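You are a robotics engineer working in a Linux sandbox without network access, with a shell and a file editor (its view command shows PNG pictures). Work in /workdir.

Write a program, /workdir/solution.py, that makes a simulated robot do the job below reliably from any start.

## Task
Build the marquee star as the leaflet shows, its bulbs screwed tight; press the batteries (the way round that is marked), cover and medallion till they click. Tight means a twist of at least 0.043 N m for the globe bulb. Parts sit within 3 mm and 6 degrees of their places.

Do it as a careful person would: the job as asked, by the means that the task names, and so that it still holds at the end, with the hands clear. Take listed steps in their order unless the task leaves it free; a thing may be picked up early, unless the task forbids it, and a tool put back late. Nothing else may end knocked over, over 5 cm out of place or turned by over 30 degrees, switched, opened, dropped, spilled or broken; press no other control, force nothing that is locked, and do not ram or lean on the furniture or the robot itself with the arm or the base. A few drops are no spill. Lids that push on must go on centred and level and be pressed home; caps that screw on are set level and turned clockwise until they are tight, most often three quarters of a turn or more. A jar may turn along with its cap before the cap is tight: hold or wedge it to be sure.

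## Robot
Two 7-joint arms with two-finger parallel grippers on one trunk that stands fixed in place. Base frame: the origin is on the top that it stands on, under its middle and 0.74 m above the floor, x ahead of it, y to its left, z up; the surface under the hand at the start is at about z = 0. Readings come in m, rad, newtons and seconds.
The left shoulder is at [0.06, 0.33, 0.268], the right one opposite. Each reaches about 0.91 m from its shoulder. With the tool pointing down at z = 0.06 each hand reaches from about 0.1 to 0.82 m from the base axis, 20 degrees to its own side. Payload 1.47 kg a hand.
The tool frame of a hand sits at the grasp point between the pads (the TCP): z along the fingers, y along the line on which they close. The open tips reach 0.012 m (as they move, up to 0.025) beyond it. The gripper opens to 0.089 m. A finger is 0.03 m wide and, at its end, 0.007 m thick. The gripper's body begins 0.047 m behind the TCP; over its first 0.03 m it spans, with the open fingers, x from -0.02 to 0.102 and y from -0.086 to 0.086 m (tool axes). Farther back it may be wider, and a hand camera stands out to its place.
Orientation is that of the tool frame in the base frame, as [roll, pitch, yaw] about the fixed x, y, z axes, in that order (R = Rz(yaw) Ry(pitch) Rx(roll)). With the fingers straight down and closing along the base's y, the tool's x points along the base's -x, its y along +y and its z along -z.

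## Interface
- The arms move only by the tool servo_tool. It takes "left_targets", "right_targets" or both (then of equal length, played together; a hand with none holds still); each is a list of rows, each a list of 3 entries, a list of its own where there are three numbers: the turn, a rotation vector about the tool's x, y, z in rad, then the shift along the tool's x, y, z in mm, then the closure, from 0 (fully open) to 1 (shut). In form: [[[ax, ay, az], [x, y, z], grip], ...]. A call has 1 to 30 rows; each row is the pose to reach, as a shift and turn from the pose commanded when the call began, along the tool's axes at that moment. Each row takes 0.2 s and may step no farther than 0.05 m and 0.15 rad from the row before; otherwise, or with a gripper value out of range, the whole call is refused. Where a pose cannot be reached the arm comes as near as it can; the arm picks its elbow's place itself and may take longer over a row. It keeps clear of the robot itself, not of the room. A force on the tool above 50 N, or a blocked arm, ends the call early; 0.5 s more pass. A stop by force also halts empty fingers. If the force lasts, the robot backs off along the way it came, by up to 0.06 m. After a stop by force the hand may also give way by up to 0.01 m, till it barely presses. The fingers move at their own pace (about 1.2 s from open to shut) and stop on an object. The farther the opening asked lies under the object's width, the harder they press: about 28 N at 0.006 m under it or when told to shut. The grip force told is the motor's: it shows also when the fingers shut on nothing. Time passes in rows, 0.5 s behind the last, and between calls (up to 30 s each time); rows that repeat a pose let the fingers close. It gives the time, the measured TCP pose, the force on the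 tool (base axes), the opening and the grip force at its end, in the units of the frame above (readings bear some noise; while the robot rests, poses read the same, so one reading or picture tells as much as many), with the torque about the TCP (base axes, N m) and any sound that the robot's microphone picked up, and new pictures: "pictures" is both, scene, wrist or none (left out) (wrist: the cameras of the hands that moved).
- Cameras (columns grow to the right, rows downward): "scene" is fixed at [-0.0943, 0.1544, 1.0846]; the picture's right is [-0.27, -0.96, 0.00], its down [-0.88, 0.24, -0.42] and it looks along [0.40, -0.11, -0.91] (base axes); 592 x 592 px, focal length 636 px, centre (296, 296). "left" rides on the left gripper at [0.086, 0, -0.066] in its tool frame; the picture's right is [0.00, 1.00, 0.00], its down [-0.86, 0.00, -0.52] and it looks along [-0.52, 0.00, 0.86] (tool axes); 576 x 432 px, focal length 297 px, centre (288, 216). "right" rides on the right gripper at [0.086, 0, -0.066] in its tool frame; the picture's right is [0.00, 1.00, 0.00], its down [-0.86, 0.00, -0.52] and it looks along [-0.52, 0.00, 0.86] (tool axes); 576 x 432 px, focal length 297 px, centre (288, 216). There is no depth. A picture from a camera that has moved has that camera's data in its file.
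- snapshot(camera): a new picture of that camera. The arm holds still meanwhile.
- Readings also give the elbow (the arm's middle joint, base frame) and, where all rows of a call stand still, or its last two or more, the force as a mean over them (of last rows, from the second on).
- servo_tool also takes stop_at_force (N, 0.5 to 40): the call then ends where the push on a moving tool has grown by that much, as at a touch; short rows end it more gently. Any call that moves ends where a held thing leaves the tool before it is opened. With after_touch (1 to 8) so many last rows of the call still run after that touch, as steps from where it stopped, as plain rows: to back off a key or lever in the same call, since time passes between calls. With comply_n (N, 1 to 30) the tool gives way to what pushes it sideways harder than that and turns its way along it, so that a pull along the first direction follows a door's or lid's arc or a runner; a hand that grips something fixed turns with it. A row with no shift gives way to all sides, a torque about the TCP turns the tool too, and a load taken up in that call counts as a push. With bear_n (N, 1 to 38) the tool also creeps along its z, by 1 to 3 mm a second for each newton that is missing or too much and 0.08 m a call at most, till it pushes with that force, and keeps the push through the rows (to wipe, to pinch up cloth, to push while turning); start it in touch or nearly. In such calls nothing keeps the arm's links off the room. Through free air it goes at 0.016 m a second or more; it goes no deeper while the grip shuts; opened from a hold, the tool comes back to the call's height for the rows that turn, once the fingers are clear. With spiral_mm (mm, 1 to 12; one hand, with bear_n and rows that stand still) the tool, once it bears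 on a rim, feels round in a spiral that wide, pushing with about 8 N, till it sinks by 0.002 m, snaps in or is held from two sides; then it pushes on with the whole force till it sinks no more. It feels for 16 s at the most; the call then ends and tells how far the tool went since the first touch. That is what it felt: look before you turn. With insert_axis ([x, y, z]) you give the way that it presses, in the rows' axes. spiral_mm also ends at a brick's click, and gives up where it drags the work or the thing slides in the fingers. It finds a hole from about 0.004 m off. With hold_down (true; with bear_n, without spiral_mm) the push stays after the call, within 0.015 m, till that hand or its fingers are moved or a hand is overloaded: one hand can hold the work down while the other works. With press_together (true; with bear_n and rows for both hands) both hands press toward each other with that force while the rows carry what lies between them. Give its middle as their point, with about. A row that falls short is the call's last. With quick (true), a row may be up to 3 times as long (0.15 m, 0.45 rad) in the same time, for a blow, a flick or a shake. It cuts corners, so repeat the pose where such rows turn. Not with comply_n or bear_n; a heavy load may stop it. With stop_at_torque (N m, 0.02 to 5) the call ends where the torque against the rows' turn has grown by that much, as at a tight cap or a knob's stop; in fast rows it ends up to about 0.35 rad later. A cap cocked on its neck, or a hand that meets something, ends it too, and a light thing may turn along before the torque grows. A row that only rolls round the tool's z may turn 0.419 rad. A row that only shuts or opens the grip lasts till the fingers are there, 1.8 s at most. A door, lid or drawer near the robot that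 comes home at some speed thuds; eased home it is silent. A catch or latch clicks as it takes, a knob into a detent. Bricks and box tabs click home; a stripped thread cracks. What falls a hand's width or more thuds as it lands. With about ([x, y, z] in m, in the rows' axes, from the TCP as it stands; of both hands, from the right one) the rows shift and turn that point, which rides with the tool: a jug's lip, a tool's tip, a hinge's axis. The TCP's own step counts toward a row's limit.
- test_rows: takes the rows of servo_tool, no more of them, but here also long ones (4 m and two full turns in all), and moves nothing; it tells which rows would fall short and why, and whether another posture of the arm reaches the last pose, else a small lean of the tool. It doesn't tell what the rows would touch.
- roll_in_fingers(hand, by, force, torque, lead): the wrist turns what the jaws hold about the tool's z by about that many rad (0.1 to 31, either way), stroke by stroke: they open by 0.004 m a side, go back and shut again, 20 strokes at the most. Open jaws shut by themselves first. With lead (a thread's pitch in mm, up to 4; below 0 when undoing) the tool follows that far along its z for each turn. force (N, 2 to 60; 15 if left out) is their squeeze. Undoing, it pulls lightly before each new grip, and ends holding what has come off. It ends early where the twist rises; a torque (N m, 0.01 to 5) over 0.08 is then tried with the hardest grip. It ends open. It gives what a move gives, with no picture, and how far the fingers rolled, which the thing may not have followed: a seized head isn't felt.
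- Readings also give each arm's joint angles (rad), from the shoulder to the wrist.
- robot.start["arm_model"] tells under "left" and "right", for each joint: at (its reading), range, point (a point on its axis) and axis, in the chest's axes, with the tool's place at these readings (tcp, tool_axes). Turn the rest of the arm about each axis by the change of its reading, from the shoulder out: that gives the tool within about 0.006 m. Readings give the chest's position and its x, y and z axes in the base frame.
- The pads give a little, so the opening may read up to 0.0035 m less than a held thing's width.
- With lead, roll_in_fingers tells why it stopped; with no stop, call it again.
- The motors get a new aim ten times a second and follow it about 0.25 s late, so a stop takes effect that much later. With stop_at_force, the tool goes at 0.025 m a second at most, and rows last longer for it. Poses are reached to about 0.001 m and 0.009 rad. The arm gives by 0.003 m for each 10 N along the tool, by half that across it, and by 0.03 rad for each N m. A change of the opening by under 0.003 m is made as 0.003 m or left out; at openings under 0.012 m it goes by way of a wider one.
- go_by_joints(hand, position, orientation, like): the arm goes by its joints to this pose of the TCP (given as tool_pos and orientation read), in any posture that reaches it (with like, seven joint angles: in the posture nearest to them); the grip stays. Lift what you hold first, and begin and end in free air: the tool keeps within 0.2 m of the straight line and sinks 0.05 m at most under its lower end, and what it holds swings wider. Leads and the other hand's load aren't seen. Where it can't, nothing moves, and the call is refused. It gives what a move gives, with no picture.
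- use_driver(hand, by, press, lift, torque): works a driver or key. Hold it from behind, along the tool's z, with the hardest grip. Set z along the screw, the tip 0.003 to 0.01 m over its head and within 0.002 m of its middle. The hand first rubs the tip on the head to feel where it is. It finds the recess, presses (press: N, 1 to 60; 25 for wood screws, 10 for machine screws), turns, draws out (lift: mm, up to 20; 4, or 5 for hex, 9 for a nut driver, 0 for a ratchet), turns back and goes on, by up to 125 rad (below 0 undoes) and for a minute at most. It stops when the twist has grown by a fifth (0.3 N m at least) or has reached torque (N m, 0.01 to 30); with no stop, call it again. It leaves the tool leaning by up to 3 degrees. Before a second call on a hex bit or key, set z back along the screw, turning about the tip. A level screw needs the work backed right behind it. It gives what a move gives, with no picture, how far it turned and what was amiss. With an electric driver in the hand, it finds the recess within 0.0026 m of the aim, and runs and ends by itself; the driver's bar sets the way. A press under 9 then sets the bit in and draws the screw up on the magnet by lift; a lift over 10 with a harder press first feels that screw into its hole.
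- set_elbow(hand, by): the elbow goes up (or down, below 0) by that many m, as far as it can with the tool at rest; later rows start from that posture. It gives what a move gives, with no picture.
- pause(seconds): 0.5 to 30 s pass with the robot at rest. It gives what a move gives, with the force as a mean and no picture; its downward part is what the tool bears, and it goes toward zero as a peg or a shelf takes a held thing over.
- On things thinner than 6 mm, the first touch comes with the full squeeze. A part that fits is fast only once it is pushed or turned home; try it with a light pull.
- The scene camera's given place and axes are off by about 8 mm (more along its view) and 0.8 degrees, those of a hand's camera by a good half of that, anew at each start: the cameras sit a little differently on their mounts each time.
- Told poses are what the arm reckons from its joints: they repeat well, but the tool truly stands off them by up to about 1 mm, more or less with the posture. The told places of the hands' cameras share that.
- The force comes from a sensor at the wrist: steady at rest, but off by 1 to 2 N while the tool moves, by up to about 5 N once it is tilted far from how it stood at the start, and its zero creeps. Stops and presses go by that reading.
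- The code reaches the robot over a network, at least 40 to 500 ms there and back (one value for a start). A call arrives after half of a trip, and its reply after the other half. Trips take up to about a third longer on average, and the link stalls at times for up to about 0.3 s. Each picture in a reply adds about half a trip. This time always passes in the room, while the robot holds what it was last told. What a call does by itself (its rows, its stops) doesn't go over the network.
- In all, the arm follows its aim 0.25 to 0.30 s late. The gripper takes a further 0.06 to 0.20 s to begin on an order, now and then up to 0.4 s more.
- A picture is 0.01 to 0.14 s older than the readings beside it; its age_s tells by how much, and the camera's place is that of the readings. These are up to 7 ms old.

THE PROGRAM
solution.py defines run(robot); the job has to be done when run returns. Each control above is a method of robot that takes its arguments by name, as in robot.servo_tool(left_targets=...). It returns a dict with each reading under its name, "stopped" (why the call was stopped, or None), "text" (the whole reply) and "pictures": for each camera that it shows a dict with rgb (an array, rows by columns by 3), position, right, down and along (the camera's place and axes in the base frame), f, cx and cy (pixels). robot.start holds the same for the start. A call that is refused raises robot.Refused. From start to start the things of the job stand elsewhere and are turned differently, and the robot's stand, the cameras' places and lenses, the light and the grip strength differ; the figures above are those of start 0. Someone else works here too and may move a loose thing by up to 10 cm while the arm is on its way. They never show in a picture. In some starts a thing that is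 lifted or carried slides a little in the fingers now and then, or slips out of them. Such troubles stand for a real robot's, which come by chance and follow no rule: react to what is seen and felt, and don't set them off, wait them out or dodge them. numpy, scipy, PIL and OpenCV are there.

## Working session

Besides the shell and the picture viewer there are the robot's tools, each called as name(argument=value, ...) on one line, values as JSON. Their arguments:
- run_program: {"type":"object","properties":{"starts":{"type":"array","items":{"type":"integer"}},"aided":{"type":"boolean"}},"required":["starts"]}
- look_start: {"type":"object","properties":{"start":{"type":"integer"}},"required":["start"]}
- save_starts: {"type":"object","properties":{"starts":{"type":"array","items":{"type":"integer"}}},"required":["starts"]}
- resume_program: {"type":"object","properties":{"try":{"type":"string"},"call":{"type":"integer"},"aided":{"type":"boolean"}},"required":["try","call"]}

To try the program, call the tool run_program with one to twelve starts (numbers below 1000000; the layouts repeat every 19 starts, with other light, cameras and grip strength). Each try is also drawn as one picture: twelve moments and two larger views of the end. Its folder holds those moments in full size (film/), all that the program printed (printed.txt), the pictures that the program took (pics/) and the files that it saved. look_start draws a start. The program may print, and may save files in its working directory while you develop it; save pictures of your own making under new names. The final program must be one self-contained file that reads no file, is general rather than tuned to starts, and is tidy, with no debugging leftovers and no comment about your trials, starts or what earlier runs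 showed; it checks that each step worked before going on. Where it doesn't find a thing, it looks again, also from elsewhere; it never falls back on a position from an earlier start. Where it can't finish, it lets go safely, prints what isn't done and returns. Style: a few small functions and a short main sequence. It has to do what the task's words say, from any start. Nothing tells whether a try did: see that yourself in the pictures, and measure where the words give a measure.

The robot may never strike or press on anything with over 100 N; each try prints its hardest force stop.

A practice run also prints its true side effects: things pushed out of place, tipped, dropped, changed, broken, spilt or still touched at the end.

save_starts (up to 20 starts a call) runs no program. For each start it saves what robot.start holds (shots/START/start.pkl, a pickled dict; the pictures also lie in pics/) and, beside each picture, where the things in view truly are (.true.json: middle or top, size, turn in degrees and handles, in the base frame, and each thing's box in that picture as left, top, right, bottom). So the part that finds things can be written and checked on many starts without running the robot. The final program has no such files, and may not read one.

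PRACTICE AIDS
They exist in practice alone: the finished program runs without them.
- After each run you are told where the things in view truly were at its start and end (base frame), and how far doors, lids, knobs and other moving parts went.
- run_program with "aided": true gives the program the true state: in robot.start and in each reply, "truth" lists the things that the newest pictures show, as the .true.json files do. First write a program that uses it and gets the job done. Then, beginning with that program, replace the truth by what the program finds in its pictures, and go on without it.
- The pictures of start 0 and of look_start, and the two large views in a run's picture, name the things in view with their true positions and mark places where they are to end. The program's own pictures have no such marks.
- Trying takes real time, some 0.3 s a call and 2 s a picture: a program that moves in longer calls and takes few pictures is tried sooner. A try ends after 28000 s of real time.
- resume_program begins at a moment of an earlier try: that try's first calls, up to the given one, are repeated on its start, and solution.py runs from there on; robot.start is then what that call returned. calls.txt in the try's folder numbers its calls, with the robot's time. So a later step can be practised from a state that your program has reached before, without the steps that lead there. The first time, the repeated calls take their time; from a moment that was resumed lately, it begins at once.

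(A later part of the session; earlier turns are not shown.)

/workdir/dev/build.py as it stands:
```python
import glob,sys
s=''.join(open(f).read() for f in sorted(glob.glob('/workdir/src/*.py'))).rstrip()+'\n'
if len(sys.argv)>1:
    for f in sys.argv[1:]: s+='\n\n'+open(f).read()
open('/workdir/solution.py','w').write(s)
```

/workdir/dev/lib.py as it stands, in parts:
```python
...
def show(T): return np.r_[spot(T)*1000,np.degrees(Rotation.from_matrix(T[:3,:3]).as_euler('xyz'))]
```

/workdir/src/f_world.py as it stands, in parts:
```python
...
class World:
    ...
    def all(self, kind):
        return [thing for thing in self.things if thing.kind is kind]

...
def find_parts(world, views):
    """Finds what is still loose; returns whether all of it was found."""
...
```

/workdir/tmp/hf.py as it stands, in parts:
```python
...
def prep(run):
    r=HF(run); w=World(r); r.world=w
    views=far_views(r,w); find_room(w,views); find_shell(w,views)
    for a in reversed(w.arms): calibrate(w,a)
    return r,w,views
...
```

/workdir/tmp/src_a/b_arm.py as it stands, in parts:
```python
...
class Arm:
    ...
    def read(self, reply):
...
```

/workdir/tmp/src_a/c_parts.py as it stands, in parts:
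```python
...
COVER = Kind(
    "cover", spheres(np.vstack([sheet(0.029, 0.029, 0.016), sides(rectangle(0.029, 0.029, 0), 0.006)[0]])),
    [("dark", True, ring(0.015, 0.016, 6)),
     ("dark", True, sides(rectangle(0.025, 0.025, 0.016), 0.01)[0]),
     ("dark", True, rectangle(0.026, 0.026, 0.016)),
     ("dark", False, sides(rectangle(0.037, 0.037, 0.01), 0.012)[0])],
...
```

```bash
cd /workdir && export OMP_NUM_THREADS=1 OPENBLAS_NUM_THREADS=1
(python tmp/dry.py $(for n in 0 1 2 3 4 5 6 7 8 9; do echo $n:1 $n:2; done) > tmp/a.txt 2>&1 & python tmp/dry.py $(for n in 10 11 12 13 14 15 16 17 18; do echo $n:1 $n:2; done) > tmp/b.txt 2>&1; wait; UP=1 python tmp/dry.py 0 2 4 6 8 >> tmp/a.txt 2>&1 & UP=1 python tmp/dry.py 11 13 15 17 >> tmp/b.txt 2>&1; wait);  cat tmp/a.txt tmp/b.txt | awk '{printf "%s:%s/%s/%d/%d ", $1,$2,$3,gsub(/@/,""),gsub(/NT/,"")}'; grep -h -v " OK " tmp/a.txt tmp/b.txt
```

```text
Still running in the background as job /tmp/bash_jobs.1000/c1386dcec972 (pid 10373).
```

```bash
cd /workdir; cat tmp/a.txt tmp/b.txt | awk '{printf "%s:%s/%s/%d/%d ", $1,$2,$3,gsub(/@/,""),gsub(/NT/,"")}'; grep -h -v " OK " tmp/a.txt tmp/b.txt; ps aux | grep dry.py | head
```

```text
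0:1:OK/67s/1/0 0:2:OK/71s/2/0 1:1:OK/57s/1/0 1:2:OK/61s/2/0 2:1:OK/260s/0/15 2:2:OK/107s/3/4 3:1:OK/68s/2/0 3:2:OK/144s/3/2 4:1:OK/39s/1/0 4:2:OK/28s/0/0 5:1:OK/28s/1/0 5:2:OK/34s/1/0 6:1:OK/39s/3/0 6:2:OK/35s/3/0 7:1:OK/39s/3/0 7:2:OK/53s/4/1 10:1:OK/54s/1/0 10:2:OK/62s/2/0 11:1:OK/80s/2/0 11:2:OK/131s/0/5 12:1:OK/69s/2/0 12:2:OK/100s/3/1 13:1:OK/73s/2/2 13:2:FAIL/no/1/16 14:1:OK/60s/3/0 14:2:OK/61s/1/5 15:1:OK/47s/3/0 15:2:OK/38s/3/0 16:1:OK/35s/1/0 16:2:OK/35s/1/0 17:1:OK/39s/3/0 13:2 FAIL no hand can take the bulb to its place [('bulb', [-77.0, -74.0, 19.0, 180.0, 71.0, 38.0])] 221s 435 BAr0[1.2+0.1] >0 | BAr0[1.2+0.8] >0 | COr0[0.1+0.2] >0 | FAl14[0.2+0.3] >14 | BUr37[1.3+1.1] >35 BUr0[0.0+0.1] .7 | BUl37[1.0+0.8] >32 BUl0[0.0+0.0] .6 | SHIFT3.5 BUl14[0.3+0.3] >16 @42,12 BUl37[0.9+1.2] >40 BUl0[0.0+0.1] .7 | SHIFT3.5 NT2.1+0.4 BUr54[2.7+1.2] >30 BUr0[0.0+0.2] .7 | SHIFT3.5 NT2.1+0.4 SHIFT5.6 NT1.5+1.7 NT1.9+2.1 NT2.3+1.2 NT2.2+2.3 NT2.0+2.8 NT3.2+1.6 SHIFTinf NT3.0+2.2 NT3.9+1.6 NT4.3+2.3 NT6.7+2.2 NT6.7+2.2 NT6.7+2.2 NT6.7+2.2 NT6.7+2.2 SHIFTinf SHIFTinf 
agent    10704  0.0  0.0   4320  2692 ?        S    11:40   0:00 grep dry.py
```

```bash
cd /workdir && sleep 60; cat tmp/a.txt tmp/b.txt | awk '{printf "%s:%s/%s/%d/%d ", $1,$2,$3,gsub(/@/,""),gsub(/NT/,"")}'; grep -h -v " OK " tmp/a.txt tmp/b.txt | cut -c1-150; ps aux | grep dry.py | cut -c1-60,150-
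```

```text
0:1:OK/67s/1/0 0:2:OK/71s/2/0 1:1:OK/57s/1/0 1:2:OK/61s/2/0 2:1:OK/260s/0/15 2:2:OK/107s/3/4 3:1:OK/68s/2/0 3:2:OK/144s/3/2 4:1:OK/39s/1/0 4:2:OK/28s/0/0 5:1:OK/28s/1/0 5:2:OK/34s/1/0 6:1:OK/39s/3/0 6:2:OK/35s/3/0 7:1:OK/39s/3/0 7:2:OK/53s/4/1 8:1:OK/32s/1/0 8:2:OK/28s/0/0 9:1:OK/61s/2/0 9:2:OK/74s/3/0 0:OK/197s/6/0 2:OK/153s/6/0 4:OK/52s/3/0 10:1:OK/54s/1/0 10:2:OK/62s/2/0 11:1:OK/80s/2/0 11:2:OK/131s/0/5 12:1:OK/69s/2/0 12:2:OK/100s/3/1 13:1:OK/73s/2/2 13:2:FAIL/no/1/16 14:1:OK/60s/3/0 14:2:OK/61s/1/5 15:1:OK/47s/3/0 15:2:OK/38s/3/0 16:1:OK/35s/1/0 16:2:OK/35s/1/0 17:1:OK/39s/3/0 17:2:OK/77s/2/7 18:1:OK/34s/2/0 18:2:OK/37s/3/0 11:OK/84s/4/2 13:OK/147s/6/10 15:OK/135s/5/0 13:2 FAIL no hand can take the bulb to its place [('bulb', [-77.0, -74.0, 19.0, 180.0, 71.0, 38.0])] 221s 435 BAr0[1.2+0.1] >0 | BAr0[1.2+0.8] >0 | CO
agent    10770 99.4  2.7 414416 110288 ?       R    11:43   /dry.py 0 2 4 6 8
agent    10771 98.9  2.7 416660 112580 ?       R    11:43   /dry.py 11 13 15 17
agent    10928  0.0  0.0   4320  2600 ?        S    11:51   
```

```bash
cd /workdir && export OMP_NUM_THREADS=1 OPENBLAS_NUM_THREADS=1; while pgrep -f "tmp/dry.py [0-9]" >/dev/null; do sleep 5; done; tail -qn2 tmp/a.txt tmp/b.txt | cut -c1-20; cat > tmp/x5.py <<'EOF'
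exec(open('/workdir/tmp/hf.py').read())
import os
for run in sorted(glob.glob('runs/022_*'))[int(sys.argv[1])::2]:
    n=run.split('start')[1]
    if not os.path.exists('shots/%s/start.pkl'%n): print('no shots',n); continue
    r,w,views=prep(run); ok=find_parts(w,views); print(n,ok,len(w.things),[show(t.pose)[:2].round() for t in w.all(COVER)],w.bounds[2].round(2),w.beside[:,1].min().round(2),w.beside[:,1].max().round(2),flush=True)
EOF
ls shots
```

```text
6 OK 100s 602 BAr0[1
8 OK 42s 547 BAl0[1.
15 OK 135s 588 BAr0[
17 OK 137s 603 BAr0[
0
1
10
11
12
13
14
15
16
17
18
2
3
4
5
6
7
74
8
9
```

save_starts(starts=[66,67,69,70,71,73,75,79,80,84,91])

```text
shots/66: start.pkl, pics/000_scene.true.json, pics/000_right.true.json, pics/000_left.true.json
shots/67: start.pkl, pics/000_scene.true.json, pics/000_right.true.json, pics/000_left.true.json
shots/69: start.pkl, pics/000_scene.true.json, pics/000_right.true.json, pics/000_left.true.json
shots/70: start.pkl, pics/000_scene.true.json, pics/000_right.true.json, pics/000_left.true.json
shots/71: start.pkl, pics/000_scene.true.json, pics/000_right.true.json, pics/000_left.true.json
shots/73: start.pkl, pics/000_scene.true.json, pics/000_right.true.json, pics/000_left.true.json
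shots/75: start.pkl, pics/000_scene.true.json, pics/000_right.true.json, pics/000_left.true.json
shots/79: start.pkl, pics/000_scene.true.json, pics/000_right.true.json, pics/000_left.true.json
shots/80: start.pkl, pics/000_scene.true.json, pics/000_right.true.json, pics/000_left.true.json
shots/84: start.pkl, pics/000_scene.true.json, pics/000_right.true.json, pics/000_left.true.json
shots/91: start.pkl, pics/000_scene.true.json, pics/000_right.true.json, pics/000_left.true.json
```

```bash
cd /workdir && export OMP_NUM_THREADS=1 OPENBLAS_NUM_THREADS=1; (python tmp/x5.py 0 > tmp/a.txt 2>&1 & python tmp/x5.py 1 > tmp/b.txt 2>&1; wait); cat tmp/a.txt tmp/b.txt
```

```text
66 True 14 [array([ 514., -228.])] [ 1.  -0.   0.   0.8] -0.83 0.97
69 True 14 [array([ 457., -296.])] [ 1.  -0.   0.   0.8] -0.73 1.06
71 True 14 [array([ 59., 112.])] [1.  0.  0.  0.8] -0.74 1.08
74 True 14 [array([ 263., -145.])] [1.  0.  0.  0.8] -0.75 1.07
79 True 14 [array([146., 172.])] [ 0.  -1.   0.   0.5] -0.46 0.38
84 True 14 [array([ 122., -181.])] [ 1.  -0.   0.   0.8] -0.73 1.07
67 True 14 [array([ 248., -238.])] [1.  0.  0.  0.8] -0.73 1.07
70 True 14 [array([510., -99.])] [1.  0.  0.  0.7] -0.69 1.12
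73 True 14 [array([109.,  35.])] [1.  0.  0.  0.8] -0.67 1.13
75 True 14 [array([ 199., -339.])] [1.  0.  0.  0.8] -0.78 1.03
80 True 14 [array([ 143., -164.])] [1.  0.  0.  0.8] -0.78 1.03
91 True 14 [array([ 92., 201.])] [1.  0.  0.  0.7] -0.68 1.1
```

```bash
cd /workdir && python dev/build.py && cp solution.py tmp/final_b.py && python -m pyflakes solution.py 2>/dev/null; awk 'length>130' solution.py | wc -l; python dev/build.py dev/hooks.py; cat tmp/o.sh; df -h /workdir | tail -1
```

```text
0
#!/bin/bash
# unusual events of a run
grep -E "SETBACK|shift_one|put_away|NO GRIP|CRASH|thud|leant|END|feel_in|stopped|: the|blocked" runs/$1/dev.txt | grep -vE "the force on the tool changed by|the torque|click" | cut -c1-${2:-210}
/dev/vda        252G   12G   70G  15% /
```

run_program(starts=[74,93,95,96,97,98,99,100,101,102,108,113])

```text
start 74: the program ran to its end; ended at 1055 s after 743 calls; force stops 0; side effects: none; picture: runs/025_start74/film.png
truly, at the start (base frame, m): star shell middle [0.373, 0.17, 0.021], turned -90.0 degrees; star face middle [0.357, 0.475, 0.01], turned 1.0 degrees; battery middle [0.209, -0.018, 0.011], turned -106.0 degrees; battery middle [0.254, -0.031, 0.011], turned 74.0 degrees; battery cover middle [0.262, -0.145, 0.008], turned -14.0 degrees; globe bulb middle [0.194, 0.128, 0.016], turned -113.0 degrees; globe bulb middle [0.097, -0.056, 0.016], turned 149.0 degrees; globe bulb middle [0.358, -0.242, 0.016], turned -6.0 degrees; globe bulb middle [0.081, -0.179, 0.016], turned -135.0 degrees; globe bulb middle [0.545, -0.08, 0.016], turned 14.0 degrees; medallion middle [0.348, -0.336, 0.013], turned 118.0 degrees; leaflet middle [0.623, 0.173, 0.133], turned -91.0 degrees; bulb holder middle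 [0.382, -0.105, 0.01], turned -90.0 degrees; battery rest middle [0.232, -0.025, 0.004], turned -106.0 degrees
truly, at the end (base frame, m): star shell middle [0.377, 0.175, 0.021], turned -94.0 degrees; star face middle [0.354, 0.17, 0.038], turned 122.0 degrees; globe bulb middle [0.39, 0.243, 0.051], turned 108.0 degrees; globe bulb middle [0.308, 0.222, 0.051], turned -116.0 degrees; globe bulb middle [0.436, 0.172, 0.051], turned -132.0 degrees; globe bulb middle [0.382, 0.106, 0.051], turned -72.0 degrees; globe bulb middle [0.303, 0.138, 0.051], turned -48.0 degrees; medallion middle [0.364, 0.177, 0.044], turned 97.0 degrees; leaflet middle [0.623, 0.173, 0.133], turned -91.0 degrees; battery rest middle [0.233, -0.025, 0.004], turned -106.0 degrees; bulb holder middle [0.381, -0.105, 0.01], turned -90.0 degrees
Not done: nothing

start 93: the program ran to its end; ended at 1294 s after 737 calls; force stops 0; side effects: none; picture: runs/025_start93/film.png
truly, at the start (base frame, m): star shell middle [0.373, 0.17, 0.021], turned -90.0 degrees; star face middle [0.356, 0.475, 0.01], turned 1.0 degrees; battery middle [0.209, -0.018, 0.011], turned -106.0 degrees; battery middle [0.254, -0.031, 0.011], turned 74.0 degrees; battery cover middle [0.262, -0.145, 0.008], turned -14.0 degrees; globe bulb middle [0.194, 0.128, 0.016], turned -113.0 degrees; globe bulb middle [0.097, -0.056, 0.016], turned 149.0 degrees; globe bulb middle [0.358, -0.241, 0.016], turned -6.0 degrees; globe bulb middle [0.081, -0.179, 0.016], turned -135.0 degrees; globe bulb middle [0.545, -0.08, 0.016], turned 14.0 degrees; medallion middle [0.348, -0.335, 0.013], turned 118.0 degrees; leaflet middle [0.622, 0.174, 0.133], turned -91.0 degrees; bulb holder middle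 [0.382, -0.105, 0.01], turned -90.0 degrees; battery rest middle [0.232, -0.025, 0.004], turned -106.0 degrees
truly, at the end (base frame, m): star shell middle [0.376, 0.172, 0.021], turned -98.0 degrees; star face middle [0.353, 0.167, 0.038], turned 118.0 degrees; globe bulb middle [0.394, 0.238, 0.051], turned -93.0 degrees; globe bulb middle [0.311, 0.223, 0.051], turned 0.0 degrees; globe bulb middle [0.434, 0.164, 0.051], turned -170.0 degrees; globe bulb middle [0.376, 0.102, 0.051], turned -134.0 degrees; globe bulb middle [0.3, 0.139, 0.051], turned -17.0 degrees; medallion middle [0.363, 0.173, 0.044], turned -173.0 degrees; leaflet middle [0.622, 0.174, 0.133], turned -91.0 degrees; battery rest middle [0.233, -0.025, 0.004], turned -107.0 degrees; bulb holder middle [0.382, -0.105, 0.01], turned -90.0 degrees
Not done: nothing

start 95: the program ran to its end; ended at 1285 s after 858 calls; force stops 0; side effects: none; picture: runs/025_start95/film.png
truly, at the start (base frame, m): star shell middle [0.345, 0.17, 0.021], turned -90.0 degrees; star face middle [0.335, 0.465, 0.01], turned -175.0 degrees; battery middle [0.171, -0.027, 0.011], turned -110.0 degrees; battery middle [0.215, -0.043, 0.011], turned 70.0 degrees; battery cover middle [0.249, -0.186, 0.008], turned 22.0 degrees; globe bulb middle [0.477, -0.29, 0.016], turned -126.0 degrees; globe bulb middle [0.108, -0.165, 0.016], turned -127.0 degrees; globe bulb middle [0.29, -0.367, 0.016], turned -95.0 degrees; globe bulb middle [0.381, 0.025, 0.022], turned 111.0 degrees; globe bulb middle [0.175, -0.326, 0.016], turned -114.0 degrees; medallion middle [0.597, -0.133, 0.013], turned 59.0 degrees; bulb holder middle [0.382, -0.105, 0.01], turned -90.0 degrees; leaflet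 middle [0.632, 0.203, 0.133], turned -83.0 degrees; battery rest middle [0.193, -0.035, 0.004], turned -110.0 degrees
truly, at the end (base frame, m): star shell middle [0.349, 0.178, 0.021], turned -96.0 degrees; star face middle [0.326, 0.174, 0.038], turned 120.0 degrees; globe bulb middle [0.283, 0.227, 0.051], turned -30.0 degrees; globe bulb middle [0.352, 0.109, 0.051], turned 110.0 degrees; globe bulb middle [0.274, 0.143, 0.051], turned -135.0 degrees; globe bulb middle [0.366, 0.245, 0.051], turned 105.0 degrees; globe bulb middle [0.408, 0.172, 0.051], turned 75.0 degrees; medallion middle [0.337, 0.18, 0.044], turned -109.0 degrees; leaflet middle [0.632, 0.203, 0.133], turned -83.0 degrees; battery rest middle [0.194, -0.035, 0.004], turned -110.0 degrees; bulb holder middle [0.382, -0.105, 0.01], turned -90.0 degrees
Not done: nothing

start 96: the program ran to its end; ended at 1223 s after 763 calls; force stops 0; side effects: none; picture: runs/025_start96/film.png
truly, at the start (base frame, m): star shell middle [0.296, -0.151, 0.021], turned -91.0 degrees; star face middle [0.213, 0.129, 0.01], turned -97.0 degrees; battery middle [0.218, -0.355, 0.011], turned -88.0 degrees; battery middle [0.264, -0.353, 0.011], turned 92.0 degrees; battery cover middle [0.207, -0.472, 0.008], turned -132.0 degrees; globe bulb middle [0.498, -0.33, 0.016], turned -107.0 degrees; globe bulb middle [0.214, -0.641, 0.016], turned -72.0 degrees; globe bulb middle [0.522, -0.465, 0.016], turned 122.0 degrees; globe bulb middle [0.412, -0.372, 0.036], turned -90.0 degrees; globe bulb middle [0.517, -0.41, 0.016], turned -157.0 degrees; medallion middle [0.324, -0.552, 0.013], turned 28.0 degrees; leaflet middle [0.555, -0.021, 0.133], turned -87.0 degrees
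truly, at the end (base frame, m): star shell middle [0.298, -0.147, 0.021], turned -99.0 degrees; star face middle [0.275, -0.15, 0.038], turned 117.0 degrees; battery middle [0.3, -0.148, 0.013], turned -98.0 degrees; battery middle [0.27, -0.143, 0.013], turned -98.0 degrees; globe bulb middle [0.221, -0.179, 0.051], turned 44.0 degrees; globe bulb middle [0.234, -0.095, 0.051], turned -149.0 degrees; globe bulb middle [0.297, -0.217, 0.051], turned -134.0 degrees; globe bulb middle [0.318, -0.081, 0.051], turned -68.0 degrees; globe bulb middle [0.356, -0.156, 0.051], turned 62.0 degrees; medallion middle [0.285, -0.145, 0.044], turned -140.0 degrees; battery rest middle [0.242, -0.354, 0.004], turned -88.0 degrees; leaflet middle [0.555, -0.021, 0.133], turned -87.0 degrees; bulb holder middle [0.381, -0.405, 0.01], turned -90.0 degrees
Not done: nothing

start 97: the program ran to its end; ended at 1499 s after 877 calls; force stops 0; side effects: none; picture: runs/025_start97/film.png
truly, at the start (base frame, m): star shell middle [0.292, 0.251, 0.021], turned 9.0 degrees; star face middle [0.233, 0.551, 0.01], turned -164.0 degrees; battery middle [0.178, 0.024, 0.011], turned -81.0 degrees; battery middle [0.223, 0.031, 0.011], turned 99.0 degrees; battery cover middle [0.204, -0.095, 0.008], turned -33.0 degrees; globe bulb middle [0.211, -0.189, 0.016], turned -31.0 degrees; globe bulb middle [0.027, 0.133, 0.016], turned 129.0 degrees; globe bulb middle [0.322, -0.278, 0.016], turned 3.0 degrees; globe bulb middle [0.445, -0.11, 0.016], turned -74.0 degrees; globe bulb middle [0.083, -0.183, 0.016], turned 95.0 degrees; medallion middle [0.098, -0.11, 0.013], turned 156.0 degrees; leaflet middle [0.588, 0.318, 0.133], turned -88.0 degrees; bulb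 holder middle [0.332, -0.055, 0.01], turned -90.0 degrees; battery rest middle [0.201, 0.028, 0.004], turned -81.0 degrees
truly, at the end (base frame, m): star shell middle [0.292, 0.253, 0.021], turned 4.0 degrees; star face middle [0.282, 0.244, 0.038], turned 76.0 degrees; globe bulb middle [0.254, 0.179, 0.051], turned 61.0 degrees; globe bulb middle [0.36, 0.267, 0.051], turned 73.0 degrees; globe bulb middle [0.288, 0.312, 0.051], turned 176.0 degrees; globe bulb middle [0.339, 0.185, 0.051], turned 74.0 degrees; globe bulb middle [0.223, 0.258, 0.051], turned -65.0 degrees; medallion middle [0.293, 0.241, 0.044], turned 33.0 degrees; battery rest middle [0.201, 0.027, 0.004], turned -81.0 degrees; leaflet middle [0.588, 0.318, 0.133], turned -88.0 degrees; bulb holder middle [0.332, -0.055, 0.01], turned -90.0 degrees
Not done: nothing

start 98: the program ran to its end; ended at 1343 s after 821 calls; force stops 0; side effects: none; picture: runs/025_start98/film.png
truly, at the start (base frame, m): star shell middle [0.521, 0.087, 0.021], turned -77.0 degrees; star face middle [0.826, -0.015, 0.01], turned 0.0 degrees; battery middle [0.271, 0.076, 0.011], turned 177.0 degrees; battery middle [0.268, 0.03, 0.011], turned -3.0 degrees; battery cover middle [0.148, 0.173, 0.008], turned -80.0 degrees; globe bulb middle [0.031, 0.118, 0.016], turned -120.0 degrees; globe bulb middle [0.324, 0.187, 0.016], turned -87.0 degrees; globe bulb middle [0.192, 0.001, 0.022], turned 94.0 degrees; globe bulb middle [0.441, -0.111, 0.016], turned 178.0 degrees; globe bulb middle [0.279, -0.214, 0.016], turned -74.0 degrees; medallion middle [0.188, -0.239, 0.013], turned 67.0 degrees; battery rest middle [0.27, 0.053, 0.004], turned 177.0 degrees; bulb holder middle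 [0.182, -0.074, 0.01], turned 176.0 degrees; leaflet middle [0.581, -0.303, 0.133], turned -176.0 degrees
truly, at the end (base frame, m): star shell middle [0.521, 0.084, 0.021], turned -84.0 degrees; star face middle [0.498, 0.088, 0.038], turned 60.0 degrees; globe bulb middle [0.58, 0.09, 0.051], turned -102.0 degrees; globe bulb middle [0.445, 0.118, 0.051], turned -159.0 degrees; globe bulb middle [0.538, 0.017, 0.051], turned 161.0 degrees; globe bulb middle [0.455, 0.034, 0.051], turned -6.0 degrees; globe bulb middle [0.523, 0.153, 0.051], turned -126.0 degrees; medallion middle [0.508, 0.082, 0.044], turned -160.0 degrees; battery rest middle [0.27, 0.052, 0.004], turned 177.0 degrees; leaflet middle [0.581, -0.303, 0.133], turned -176.0 degrees; bulb holder middle [0.181, -0.075, 0.01], turned 175.0 degrees
Not done: nothing

start 99: the program ran to its end; ended at 1470 s after 895 calls; force stops 0; side effects: none; picture: runs/025_start99/film.png
truly, at the start (base frame, m): star shell middle [0.197, 0.135, 0.021], turned 177.0 degrees; star face middle [0.314, 0.448, 0.01], turned -72.0 degrees; battery middle [0.146, -0.045, 0.011], turned -100.0 degrees; battery middle [0.191, -0.053, 0.011], turned 80.0 degrees; battery cover middle [0.144, -0.162, 0.008], turned -57.0 degrees; globe bulb middle [0.375, 0.048, 0.016], turned 115.0 degrees; globe bulb middle [0.495, -0.27, 0.016], turned -87.0 degrees; globe bulb middle [0.166, -0.283, 0.016], turned 150.0 degrees; globe bulb middle [0.245, -0.076, 0.016], turned 140.0 degrees; globe bulb middle [0.406, -0.338, 0.016], turned 146.0 degrees; leaflet middle [0.589, 0.048, 0.133], turned -94.0 degrees; d-shaped letter middle [0.325, -0.797, 0.008], turned -93.0 degrees; zero-shaped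 numeral middle [0.199, -0.807, 0.008], turned -85.0 degrees; r-shaped letter middle [0.325, -0.887, 0.008], turned -86.0 degrees; two-shaped numeral middle [0.199, -0.897, 0.008], turned -94.0 degrees; bulb holder middle [0.332, -0.155, 0.01], turned -90.0 degrees
truly, at the end (base frame, m): star shell middle [0.199, 0.135, 0.021], turned 175.0 degrees; star face middle [0.199, 0.136, 0.038], turned 175.0 degrees; globe bulb middle [0.266, 0.119, 0.051], turned -44.0 degrees; globe bulb middle [0.163, 0.21, 0.051], turned -105.0 degrees; globe bulb middle [0.193, 0.076, 0.051], turned -161.0 degrees; globe bulb middle [0.13, 0.132, 0.051], turned -123.0 degrees; globe bulb middle [0.248, 0.202, 0.051], turned 39.0 degrees; medallion middle [0.201, 0.148, 0.044], turned -6.0 degrees; battery rest middle [0.171, -0.049, 0.004], turned -102.0 degrees; bulb holder middle [0.331, -0.155, 0.01], turned -90.0 degrees; leaflet middle [0.589, 0.048, 0.133], turned -94.0 degrees
Setback: the battery is not where it was
Not done: nothing

start 100: the program ran to its end; ended at 1541 s after 935 calls; force stops 0; side effects: none; picture: runs/025_start100/film.png
truly, at the start (base frame, m): star shell middle [0.307, 0.228, 0.021], turned -105.0 degrees; star face middle [0.26, 0.598, 0.01], turned -114.0 degrees; battery middle [0.176, -0.024, 0.011], turned -57.0 degrees; battery middle [0.214, 0.001, 0.011], turned 123.0 degrees; battery cover middle [0.058, 0.195, 0.008], turned -103.0 degrees; globe bulb middle [0.337, -0.308, 0.016], turned 17.0 degrees; globe bulb middle [0.431, -0.124, 0.016], turned -134.0 degrees; globe bulb middle [0.456, -0.205, 0.016], turned 63.0 degrees; globe bulb middle [0.192, -0.236, 0.016], turned -85.0 degrees; globe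 bulb middle [0.108, -0.124, 0.016], turned -158.0 degrees; medallion middle [0.087, -0.009, 0.013], turned -12.0 degrees; leaflet middle [0.582, 0.245, 0.133], turned -87.0 degrees; bulb holder middle [0.332, -0.055, 0.01], turned -90.0 degrees; battery rest middle [0.195, -0.011, 0.004], turned -57.0 degrees
truly, at the end (base frame, m): star shell middle [0.305, 0.225, 0.021], turned -109.0 degrees; star face middle [0.287, 0.239, 0.038], turned 35.0 degrees; globe bulb middle [0.224, 0.208, 0.051], turned -102.0 degrees; globe bulb middle [0.361, 0.206, 0.051], turned -116.0 degrees; globe bulb middle [0.292, 0.158, 0.051], turned -48.0 degrees; globe bulb middle [0.336, 0.287, 0.051], turned -99.0 degrees; globe bulb middle [0.252, 0.289, 0.051], turned -8.0 degrees; medallion middle [0.293, 0.229, 0.044], turned -67.0 degrees; leaflet middle [0.582, 0.245, 0.133], turned -87.0 degrees; battery rest middle [0.195, -0.012, 0.004], turned -56.0 degrees; bulb holder middle [0.332, -0.055, 0.01], turned -90.0 degrees
Not done: nothing

start 101: the program ran to its end; ended at 1399 s after 793 calls; force stops 0; side effects: none; picture: runs/025_start101/film.png
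truly, at the start (base frame, m): star shell middle [0.348, 0.161, 0.021], turned -90.0 degrees; star face middle [0.291, 0.487, 0.01], turned -176.0 degrees; battery middle [0.163, -0.042, 0.011], turned -95.0 degrees; battery cover middle [0.155, 0.156, 0.008], turned -123.0 degrees; globe bulb middle [0.352, -0.273, 0.017], turned -172.0 degrees; globe bulb middle [0.145, 0.046, 0.016], turned -64.0 degrees; globe bulb middle [0.491, -0.168, 0.016], turned -179.0 degrees; globe bulb middle [0.497, 0.022, 0.017], turned -99.0 degrees; globe bulb middle [0.139, -0.154, 0.016], turned 176.0 degrees; medallion middle [0.531, -0.099, 0.013], turned -16.0 degrees; bulb holder middle [0.382, -0.105, 0.01], turned -90.0 degrees; leaflet middle [0.636, 0.267, 0.133], turned -92.0 degrees; battery rest middle [0.186, -0.044, 0.004], turned -95.0 degrees
truly, at the end (base frame, m): star shell middle [0.345, 0.163, 0.021], turned -96.0 degrees; star face middle [0.322, 0.158, 0.038], turned 120.0 degrees; globe bulb middle [0.27, 0.128, 0.051], turned -122.0 degrees; globe bulb middle [0.361, 0.23, 0.051], turned 74.0 degrees; globe bulb middle [0.347, 0.094, 0.051], turned -149.0 degrees; globe bulb middle [0.404, 0.156, 0.051], turned -40.0 degrees; globe bulb middle [0.279, 0.212, 0.051], turned -56.0 degrees; medallion middle [0.332, 0.164, 0.044], turned -130.0 degrees; battery rest middle [0.187, -0.044, 0.004], turned -96.0 degrees; bulb holder middle [0.381, -0.105, 0.01], turned -90.0 degrees; leaflet middle [0.636, 0.267, 0.133], turned -92.0 degrees
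Not done: nothing

start 102: the program ran to its end; ended at 1514 s after 830 calls; force stops 0; side effects: none; picture: runs/025_start102/film.png
truly, at the start (base frame, m): star shell middle [0.357, 0.241, 0.021], turned -87.0 degrees; star face middle [0.236, 0.533, 0.01], turned 1.0 degrees; battery middle [0.242, 0.055, 0.011], turned -95.0 degrees; battery middle [0.288, 0.051, 0.011], turned 85.0 degrees; battery cover middle [0.098, 0.056, 0.008], turned -24.0 degrees; globe bulb middle [0.137, 0.185, 0.016], turned -90.0 degrees; globe bulb middle [0.242, -0.072, 0.016], turned -10.0 degrees; globe bulb middle [0.294, -0.228, 0.016], turned -54.0 degrees; globe bulb middle [0.537, -0.046, 0.016], turned -11.0 degrees; globe bulb middle [0.098, -0.074, 0.016], turned 73.0 degrees; medallion middle [0.382, -0.272, 0.013], turned -123.0 degrees; bulb holder middle [0.382, -0.055, 0.01], turned -90.0 degrees; leaflet middle [0.63, 0.23, 0.133], turned -85.0 degrees; battery rest middle [0.265, 0.053, 0.004], turned -95.0 degrees
truly, at the end (base frame, m): star shell middle [0.361, 0.235, 0.021], turned -91.0 degrees; star face middle [0.36, 0.235, 0.038], turned -91.0 degrees; globe bulb middle [0.29, 0.278, 0.051], turned 32.0 degrees; globe bulb middle [0.369, 0.166, 0.051], turned -160.0 degrees; globe bulb middle [0.289, 0.193, 0.051], turned -111.0 degrees; globe bulb middle [0.371, 0.303, 0.051], turned 169.0 degrees; globe bulb middle [0.42, 0.234, 0.051], turned -171.0 degrees; medallion middle [0.348, 0.235, 0.044], turned -55.0 degrees; battery rest middle [0.266, 0.053, 0.004], turned -95.0 degrees; leaflet middle [0.63, 0.23, 0.133], turned -85.0 degrees; bulb holder middle [0.382, -0.055, 0.01], turned -90.0 degrees
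Setback: the right arm can't get there
Not done: nothing

start 108: the program ran to its end; ended at 1491 s after 882 calls; force stops 0; side effects: none; picture: runs/025_start108/film.png
truly, at the start (base frame, m): star shell middle [0.288, 0.239, 0.021], turned -87.0 degrees; star face middle [0.118, 0.561, 0.01], turned -124.0 degrees; battery middle [0.169, 0.041, 0.011], turned -111.0 degrees; battery middle [0.212, 0.025, 0.011], turned 69.0 degrees; battery cover middle [0.512, -0.097, 0.008], turned 62.0 degrees; globe bulb middle [0.268, -0.183, 0.016], turned 63.0 degrees; globe bulb middle [0.082, 0.204, 0.016], turned 22.0 degrees; globe bulb middle [0.464, -0.234, 0.016], turned -126.0 degrees; globe bulb middle [0.2, -0.243, 0.016], turned 58.0 degrees; globe bulb middle [-0.018, -0.116, 0.016], turned -130.0 degrees; medallion middle [0.16, -0.064, 0.013], turned -124.0 degrees; leaflet middle [0.565, 0.247, 0.133], turned -79.0 degrees; bulb holder middle [0.332, -0.055, 0.01], turned -90.0 degrees; battery rest middle [0.19, 0.033, 0.004], turned -111.0 degrees
truly, at the end (base frame, m): star shell middle [0.29, 0.233, 0.021], turned -95.0 degrees; star face middle [0.267, 0.229, 0.038], turned 121.0 degrees; globe bulb middle [0.215, 0.197, 0.051], turned 38.0 degrees; globe bulb middle [0.349, 0.228, 0.051], turned -16.0 degrees; globe bulb middle [0.293, 0.164, 0.051], turned 139.0 degrees; globe bulb middle [0.306, 0.3, 0.051], turned 39.0 degrees; globe bulb middle [0.223, 0.282, 0.051], turned -177.0 degrees; medallion middle [0.277, 0.235, 0.044], turned 35.0 degrees; battery rest middle [0.191, 0.033, 0.004], turned -110.0 degrees; leaflet middle [0.565, 0.247, 0.133], turned -79.0 degrees; bulb holder middle [0.332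, -0.055, 0.01], turned -90.0 degrees
Not done: nothing

start 113: the program ran to its end; ended at 1269 s after 810 calls; force stops 0; side effects: none; picture: runs/025_start113/film.png
truly, at the start (base frame, m): star shell middle [0.371, 0.125, 0.021], turned -91.0 degrees; star face middle [0.328, 0.472, 0.01], turned -69.0 degrees; battery middle [0.145, -0.098, 0.011], turned -94.0 degrees; battery middle [0.191, -0.101, 0.011], turned 86.0 degrees; battery cover middle [0.198, -0.337, 0.008], turned -20.0 degrees; globe bulb middle [0.472, -0.242, 0.016], turned -126.0 degrees; globe bulb middle [0.168, 0.118, 0.016], turned -106.0 degrees; globe bulb middle [0.25, -0.214, 0.016], turned 52.0 degrees; globe bulb middle [0.476, -0.047, 0.016], turned 53.0 degrees; globe bulb middle [0.075, -0.147, 0.016], turned 10.0 degrees; medallion middle [0.376, -0.296, 0.013], turned 104.0 degrees; leaflet middle [0.631, 0.088, 0.133], turned -87.0 degrees; bulb holder middle [0.382, -0.155, 0.01], turned -90.0 degrees; battery rest middle [0.168, -0.1, 0.004], turned -94.0 degrees
truly, at the end (base frame, m): star shell middle [0.375, 0.128, 0.021], turned -93.0 degrees; star face middle [0.353, 0.137, 0.038], turned 51.0 degrees; globe bulb middle [0.306, 0.174, 0.051], turned 138.0 degrees; globe bulb middle [0.388, 0.196, 0.051], turned -7.0 degrees; globe bulb middle [0.301, 0.09, 0.051], turned -163.0 degrees; globe bulb middle [0.38, 0.059, 0.051], turned 78.0 degrees; globe bulb middle [0.434, 0.124, 0.051], turned -54.0 degrees; medallion middle [0.362, 0.129, 0.044], turned -80.0 degrees; leaflet middle [0.631, 0.088, 0.133], turned -87.0 degrees; bulb holder middle [0.381, -0.155, 0.01], turned -90.0 degrees; battery rest middle [0.169,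 -0.1, 0.004], turned -94.0 degrees
Not done: nothing
```

```bash
cd /workdir; cp tmp/final_b.py solution.py; for r in runs/025_*; do echo "## $r"; bash tmp/o.sh $(basename $r) 170 | grep -v "shift_one"; done; for r in runs/025_*; do echo -n "$(basename $r) "; grep -B1 "MOUNTED bulb" $r/dev.txt | grep -o "Tz [-0-9.]*" | awk '{printf "%s ",$2}'; echo "| clicks $(grep -c snap $r/dev.txt) shifts $(grep -c shift_one $r/dev.txt)"; done
```

```text
## runs/025_start100
618 1059     l {'bear_n': 3, 'stop_at_torque': 0.1} z 79.6 w 37.7 F -1.9 -0.2 1.0 Tz -0.02 q7 0.22 row 17 (left hand): the arm was blocked (arm near the robot's body); th
925 1541 END real 1906 cpu 177
## runs/025_start101
638 1128   NO GRIP w 53.7
779 1374   feel_in sank 11.9 ['the right tool went since the first touch: [0.0007, -0.0012, -0.0121]', 'stopped in row 5 (right hand): it sank and bears again, or is held
793 1399 END real 1496 cpu 89
## runs/025_start102
527  936 SETBACK in stand_bulb : the right arm can't get there
528  938 == put_away
528  938 SETBACK in stand_bulb : the right arm can't get there
830 1514 END real 1535 cpu 115
## runs/025_start108
882 1490 END real 1583 cpu 152
## runs/025_start113
810 1269 END real 1633 cpu 115
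## runs/025_start74
728 1034   feel_in sank 11.7 ['the right tool went since the first touch: [0.0001, -0.0006, -0.0116]', 'stopped in row 5 (right hand): it sank and bears again, or is held
742 1055 END real 1244 cpu 69
## runs/025_start93
737 1294 END real 1467 cpu 75
## runs/025_start95
289  394 SHORT right hand would fall short: row 5, 6 (row 5: the arm would meet the robot's body; short by 0.009 m and 0.0 rad; no clear posture reaches the last pose fro
296  406 SHORT left hand would fall short: row 5, 6 (row 5: the arm would meet the robot's body; short by 0.004 m and 0.0 rad; no clear posture reaches the last pose from
302  416 SHORT right hand would fall short: row 6 (row 6: the arm would meet the robot's body; short by 0.013 m and 0.0 rad; no clear posture reaches the last pose from h
415  581 SHORT right hand would fall short: row 5, 6 (row 5: the arm would meet the robot's body; short by 0.009 m and 0.0 rad; no clear posture reaches the last pose fro
421  592 SHORT left hand would fall short: row 5, 6 (row 5: the arm would meet the robot's body; short by 0.004 m and 0.0 rad; no clear posture reaches the last pose from
427  603 SHORT right hand would fall short: row 6 (row 6: the arm would meet the robot's body; short by 0.01 m and 0.0 rad; no clear posture reaches the last pose from he
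523  744 SHORT right hand would fall short: row 5, 6 (row 5: the arm would meet the robot's body; short by 0.011 m and 0.0 rad; no clear posture reaches the last pose fro
529  755 SHORT left hand would fall short: row 5, 6 (row 5: the arm would meet the robot's body; short by 0.004 m and 0.0 rad; no clear posture reaches the last pose from
535  766 SHORT right hand would fall short: row 6 (row 6: the arm would meet the robot's body; short by 0.014 m and 0.0 rad; no clear posture reaches the last pose from h
670  972   NO GRIP w 53.2
858 1285 END real 1392 cpu 138
## runs/025_start96
762 1223 END real 1551 cpu 79
## runs/025_start97
873 1498 END real 1381 cpu 108
## runs/025_start98
815 1342 END real 1281 cpu 84
## runs/025_start99
103  164 SETBACK in fit_battery : the battery is not where it was
875 1436   feel_in sank 12.4 ['the left tool went since the first touch: [0.0, -0.0001, -0.0116]', 'stopped in row 5 (left hand): it sank and bears again, or is held from
894 1470 END real 1672 cpu 132
025_start100 0.32 0.19 0.32 0.33 0.27 | clicks 4 shifts 2
025_start101 0.25 0.22 0.26 0.35 0.33 | clicks 4 shifts 2
025_start102 0.29 0.13 0.28 0.21 | clicks 4 shifts 2
025_start108 0.3 0.31 0.37 0.23 0.27 | clicks 4 shifts 4
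025_start113 0.2 0.28 0.23 0.24 0.18 | clicks 4 shifts 2
025_start74 0.24 0.29 0.16 0.27 0.22 | clicks 4 shifts 0
025_start93 0.25 0.28 0.28 0.32 0.26 | clicks 4 shifts 0
025_start95 0.22 0.35 0.3 0.22 0.22 | clicks 4 shifts 3
025_start96 0.2 0.38 0.24 0.28 0.27 | clicks 4 shifts 1
025_start97 0.18 0.28 0.28 0.33 0.28 | clicks 4 shifts 4
025_start98 0.31 0.26 0.32 0.33 0.27 | clicks 4 shifts 2
025_start99 0.22 0.39 0.28 0.34 0.16 | clicks 4 shifts 2
```

```bash
cd /workdir && grep -n -B14 -A3 SETBACK runs/025_start99/dev.txt | cut -c1-220; echo; grep -n -B28 -A12 SETBACK runs/025_start102/dev.txt | cut -c1-220
```

```text
14- 78  125   hold battery sup 0.76 change [ 1.6 -0.4 -2.3  0.   2.1  0.1] err nan/nan/nan
15- 78  125   see shell True sup 0.29 [198.  147.6   0.    0.    0.  -92.5] moved 0.1 err nan/nan/nan
16- 80  132     r {'stop_at_force': 3} z 38.5 w 13.6 F 0.4 0.2 -0.2 Tz -0.01 q7 1.32 row 12 (right hand): the force on the tool changed by as much as was asked;
17- 80  132   lower: over seat 0.3 off [ 0.5  0.4  0.3  0.2 -0.1 -0.4] aim-pose [ 0.3 -0.1 -0.1  0.2 -0.2 -0.2]
18- 86  137   see shell True sup 0.92 [197.9 147.5   0.    0.    0.  -92.5] moved 0.2 err nan/nan/nan
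19- 88  142     r {'stop_at_force': 3} z 48.3 w 0.0 F 0.3 -0.2 0.6 Tz -0.01 q7 1.34 row 12 (right hand): the force on the tool changed by as much as was asked;
20- 89  145     r {'bear_n': 10} z 43.0 w 0.0 F -1.2 -2.3 10.1 Tz -0.01 q7 1.34  heard: snap
21- 89  145 MOUNTED battery
22- 90  146 == fit_battery
23- 90  146 choose inf battery [195.5 -53.4  11. ] ('right', 'tilt 0') 0.7s
24- 94  151   see battery False sup 0.19 [195.5 -53.4  11.    0.    0.   72.6] moved 0.0 err nan/nan/nan
25- 97  153   see battery False sup 0.40 [195.5 -53.4  11.    0.    0.   72.6] moved 0.0 err nan/nan/nan
26-100  157   see battery False sup 0.20 [195.5 -53.4  11.    0.    0.   72.6] moved 0.0 err nan/nan/nan
27-103  164   see battery False sup 0.30 [195.5 -53.4  11.    0.    0.   72.6] moved 0.0 err nan/nan/nan
28:103  164 SETBACK in fit_battery : the battery is not where it was
29-103  164 == clear_hands
30-103  164 == survey
31-147  227 parts True leaflet 494 54 0; shell 203 149 0; face 302 445 0; holder 333 -154 0; battery rest 169 -49 0; battery 193 -53 11; cover 146 -162 0; medallion 19 -185 0; bulb 382 42 19; bulb 173 -290 19; bulb 251 -

148-428  750   lower: over seat 5.0 off [ 0.5 -0.3  5.  -0.1 -0.   0.1] aim-pose [ 0.  0.  0. -0. -0. -0.]
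149-431  755     l {'stop_at_force': 3} z 82.5 w 39.2 F 1.3 -0.6 0.6 Tz -0.02 q7 0.98 row 12 (left hand): the force on the tool changed by as much as was asked; 
150-431  755   lower: over seat -0.3 off [ 0.6  0.2 -0.3 -0.  -0.   0. ] aim-pose [ 0.  0.  0. -0. -0. -0.]
151-482  855     l {'bear_n': 3} z 77.8 w 39.6 F -0.3 0.9 4.4 Tz 0.28 q7 -0.98 
152-482  855 MOUNTED bulb
153-484  858 == fit_bulb
154-484  858 == stand_bulb
155-484  858 choose 3.5 bulb [133.6 194.2  20.1] None 0.4s
156-484  858 choose 3.5 bulb [ 92.8 -82.1  18.6] None 0.5s
157-484  858 == shift_one
158-484  858 choose 3.5 bulb [133.6 194.2  20.1] ('right', 'tilt 14') 0.6s
159-492  873   see bulb True sup 0.99 [ 134.3  194.1   19.2 -180.    65.2  111.8] moved 2.7 err nan/nan/nan
160-492  873 choose 3.5 bulb [134.3 194.1  19.2] ('right', 'tilt 14') 0.9s
161-497  881   see bulb True sup 0.91 [ 134.1  194.5   18.9 -180.    65.8  111.8] moved 0.7 err nan/nan/nan
162-498  884   gripped w 38.5
163-504  900     r {'stop_at_force': 3} z 34.6 w 38.5 F 0.5 -0.1 0.3 Tz -0.04 q7 -0.68 row 13 (right hand): the force on the tool changed by as much as was asked;
164-504  900   lower: over seat -1.0 off [ 0.1  0.4 -1.   0.4 -0.   0.1] aim-pose [-0.3  0.3  0.2  0.2 -0.  -0. ]
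165-506  903 choose 5.6 bulb [ 480.1 -299.6   19. ] ('right', 'tilt 29') 0.8s
166-510  908   see bulb True sup 0.98 [ 480.1 -299.7   19.1 -180.    75.5 -134.8] moved 4.2 err nan/nan/nan
167-510  908 choose 5.6 bulb [ 480.1 -299.7   19.1] ('right', 'tilt 29') 0.9s
168-515  916   see bulb True sup 0.89 [ 480.4 -299.4   19.  -180.    76.5 -134.6] moved 0.7 err nan/nan/nan
169-516  919   gripped w 38.5
170-523  929   hold bulb sup 0.89 change [-1.9  0.8 -0.2 -0.1  1.7  0.8] err nan/nan/nan
171-523  929   see holder False sup 0.00 [382.7 -55.7   0.    0.    0.   89.5] moved 0.0 err nan/nan/nan
172-524  929   hold bulb sup 0.92 change [ 0.1 -0.1 -0.  -0.  -0.1 -0. ] err nan/nan/nan
173-524  929   see holder False sup 0.00 [382.7 -55.7   0.    0.    0.   89.5] moved 0.0 err nan/nan/nan
174-527  936   hold bulb sup 0.98 change [ 1.4 -0.6 -0.2  0.2  0.9  0.1] err nan/nan/nan
175-527  936   see holder True sup 1.00 [382.9 -55.6   0.    0.    0.   89.8] moved 0.2 err nan/nan/nan
176:527  936 SETBACK in stand_bulb : the right arm can't get there
177-527  936 == clear_hands
178-528  938 == put_away
179-528  938 == stand_bulb
180:528  938 SETBACK in stand_bulb : the right arm can't get there
181-532  950     r {'stop_at_force': 3} z 48.2 w 38.5 F 0.1 -0.2 0.2 Tz -0.02 q7 2.22 row 12 (right hand): the force on the tool changed by as much as was asked;
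182-532  950   lower: over seat 0.7 off [-0.4  0.4  0.7 -0.   0.  -0.4] aim-pose [-0.2  0.5 -0.2  0.2  0.1 -0.2]
183-534  953 == survey
184-579 1026 parts True leaflet 538 225 0; shell 348 233 0; holder 383 -57 0; battery rest 267 52 0; medallion 382 -273 0; bulb 478 -296 20; bulb 93 -82 19
185-579 1026 == fit_bulb
186-579 1026 == stand_bulb
187-579 1026 choose 3.5 bulb [ 478.3 -296.2   20.4] ('right', 'tilt 37') 0.9s
188-583 1059   see bulb True sup 1.00 [ 479.2 -295.5   19.   180.    77.2   50.6] moved 1.9 err nan/nan/nan
189-583 1059 choose 3.5 bulb [ 479.2 -295.5   19. ] ('right', 'tilt 37') 0.5s
190-588 1067   see bulb True sup 1.00 [ 479.2 -295.    18.7  180.    77.6   50.6] moved 0.6 err nan/nan/nan
191-589 1069   gripped w 39.2
192-594 1076   hold bulb sup 0.90 change [-0.5 -0.6  1.  -0.1 -0.3  0.1] err nan/nan/nan
```

```bash
cd /workdir && grep -B4 "MOUNTED bulb" runs/025_start102/dev.txt | cut -c1-200; head -12 runs/025_start99/dev.txt | cut -c1-330; sed -n 31,40p runs/025_start99/dev.txt | cut -c1-330; export OMP_NUM_THREADS=1; python - <<'EOF'
import cv2,numpy as np,glob
ims=[cv2.resize(cv2.imread(glob.glob('/workdir/runs/025_start99/v%03d_battery.jpg'%n)[0]),None,fx=.55,fy=.55,interpolation=3) for n in (94,97,100,103)]
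cv2.imwrite('/workdir/tmp/m.png',np.vstack([np.hstack(ims[:2]),np.hstack(ims[2:])]))
EOF
```

```text
220  375   see shell True sup 0.99 [346.1 238.1   0.    0.    0.    2.5] moved 0.2 err nan/nan/nan
222  382     r {'stop_at_force': 3} z 82.1 w 39.6 F 0.1 -0.2 0.2 Tz -0.03 q7 -2.03 row 13 (right hand): the force on the tool changed by as much as was asked;
222  382   lower: over seat -0.0 off [-0.1  0.4 -0.   0.3  0.   0. ] aim-pose [ 0.3 -0.1  0.7  0.1 -0.1 -0.1]
274  482     r {'bear_n': 3} z 80.4 w 39.6 F -0.1 -0.9 3.9 Tz 0.29 q7 0.05 
274  482 MOUNTED bulb
--
326  564   see shell True sup 0.96 [345.2 237.6   0.    0.    0.    1.6] moved 0.4 err nan/nan/nan
328  569     l {'stop_at_force': 3} z 82.7 w 38.7 F 0.4 0.1 0.5 Tz -0.03 q7 0.10 row 13 (left hand): the force on the tool changed by as much as was asked; 
328  569   lower: over seat 0.0 off [ 0.4  0.3  0.  -0.1  0.2 -0.1] aim-pose [ 0.1  0.3  0.6 -0.1  0.1  0.1]
379  666     l {'bear_n': 3} z 78.9 w 39.6 F -0.5 -0.3 3.0 Tz 0.13 q7 -1.85 
379  666 MOUNTED bulb
--
428  750   lower: over seat 5.0 off [ 0.5 -0.3  5.  -0.1 -0.   0.1] aim-pose [ 0.  0.  0. -0. -0. -0.]
431  755     l {'stop_at_force': 3} z 82.5 w 39.2 F 1.3 -0.6 0.6 Tz -0.02 q7 0.98 row 12 (left hand): the force on the tool changed by as much as was asked; 
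431  755   lower: over seat -0.3 off [ 0.6  0.2 -0.3 -0.  -0.   0. ] aim-pose [ 0.  0.  0. -0. -0. -0.]
482  855     l {'bear_n': 3} z 77.8 w 39.6 F -0.3 0.9 4.4 Tz 0.28 q7 -0.98 
482  855 MOUNTED bulb
--
619 1119   hold bulb sup 0.80 change [ 0.  -0.7 -0.6  1.2 -0.7 -0. ] err nan/nan/nan
619 1119   see shell True sup 0.62 [347.8 235.7   0.    0.    0.    0. ] moved 0.5 err nan/nan/nan
621 1124     r {'stop_at_force': 3} z 82.2 w 39.6 F 0.4 -0.4 0.6 Tz -0.04 q7 1.22 row 14 (right hand): the force on the tool changed by as much as was asked;
621 1124   lower: over seat -0.4 off [ 0.   0.8 -0.4  0.6 -0.2 -0.1] aim-pose [ 0.2  0.2  0.6  0.2 -0.2 -0.3]
675 1228 MOUNTED bulb
--
740 1342   see shell True sup 0.87 [348.1 235.8   0.    0.    0.   -0.2] moved 0.3 err nan/nan/nan
742 1347     l {'stop_at_force': 3} z 83.1 w 39.2 F 0.9 0.1 0.8 Tz -0.05 q7 0.23 row 13 (left hand): the force on the tool changed by as much as was asked; 
742 1347   lower: over seat -0.7 off [ 0.4 -0.1 -0.7 -0.2 -0.  -0.1] aim-pose [ 0.5 -0.1  0.  -0.1  0.3 -0. ]
791 1443     l {'bear_n': 3} z 79.5 w 39.6 F 1.5 -1.6 5.1 Tz 0.21 q7 -1.83 
791 1443 MOUNTED bulb
  2    2 == clear_hands
  2    2 == survey
 43   56 calibrated right 1.00 [198.4 147.9   0.    0.    0.  -92.5]
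 58   81 calibrated left 1.00 [198.4 148.    0.    0.    0.  -92.3]
 58   81 parts True leaflet 494 54 0; shell 198 148 0; face 302 445 0; holder 333 -154 0; battery rest 169 -48 0; battery 145 -45 11; battery 195 -53 11; cover 146 -162 0; medallion 19 -185 0; bulb 382 42 20; bulb 498 -260 17; bulb 174 -289 20; bulb 414 -343 18; bulb 251 -84 20
 58   81 == fit_battery
 58   81 choose inf battery [145.  -44.5  11. ] ('right', 'tilt 0') 0.4s
 64  107   see battery True sup 0.60 [145.9 -46.3  11.    0.    0.  -99.5] moved 3.9 err nan/nan/nan
 64  107 choose inf battery [145.9 -46.3  11. ] ('right', 'tilt 0') 0.3s
 69  113   see battery True sup 0.59 [ 146.   -45.4   11.     0.     0.  -100. ] moved 1.0 err nan/nan/nan
 70  115   gripped w 13.6
 75  120   hold battery sup 0.85 change [-0.8  0.4  1.8  0.  -0.9 -0.8] err nan/nan/nan
147  227 parts True leaflet 494 54 0; shell 203 149 0; face 302 445 0; holder 333 -154 0; battery rest 169 -49 0; battery 193 -53 11; cover 146 -162 0; medallion 19 -185 0; bulb 382 42 19; bulb 173 -290 19; bulb 251 -84 20; bulb 498 -261 17; bulb 414 -343 18
147  227 == fit_battery
147  227 choose inf battery [193.3 -52.5  11. ] ('right', 'tilt 0') 0.7s
150  260   see battery True sup 0.61 [193.2 -52.6  11.    0.    0.   75.8] moved 0.2 err nan/nan/nan
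150  260 choose inf battery [193.2 -52.6  11. ] ('right', 'tilt 0') 0.5s
155  266   see battery True sup 0.66 [191.8 -52.4  11.    0.    0.   80.3] moved 2.8 err nan/nan/nan
156  268   gripped w 13.6
161  274   hold battery sup 0.80 change [-0.   0.1 -0.4 -0.7  2.   4.9] err nan/nan/nan
161  274   see shell True sup 0.60 [198.5 148.    0.    0.    0.  -92.6] moved 4.1 err nan/nan/nan
164  280   hold battery sup 0.95 change [-0.2  0.2 -0.7 -0.  -0.9 -0.8] err nan/nan/nan
```

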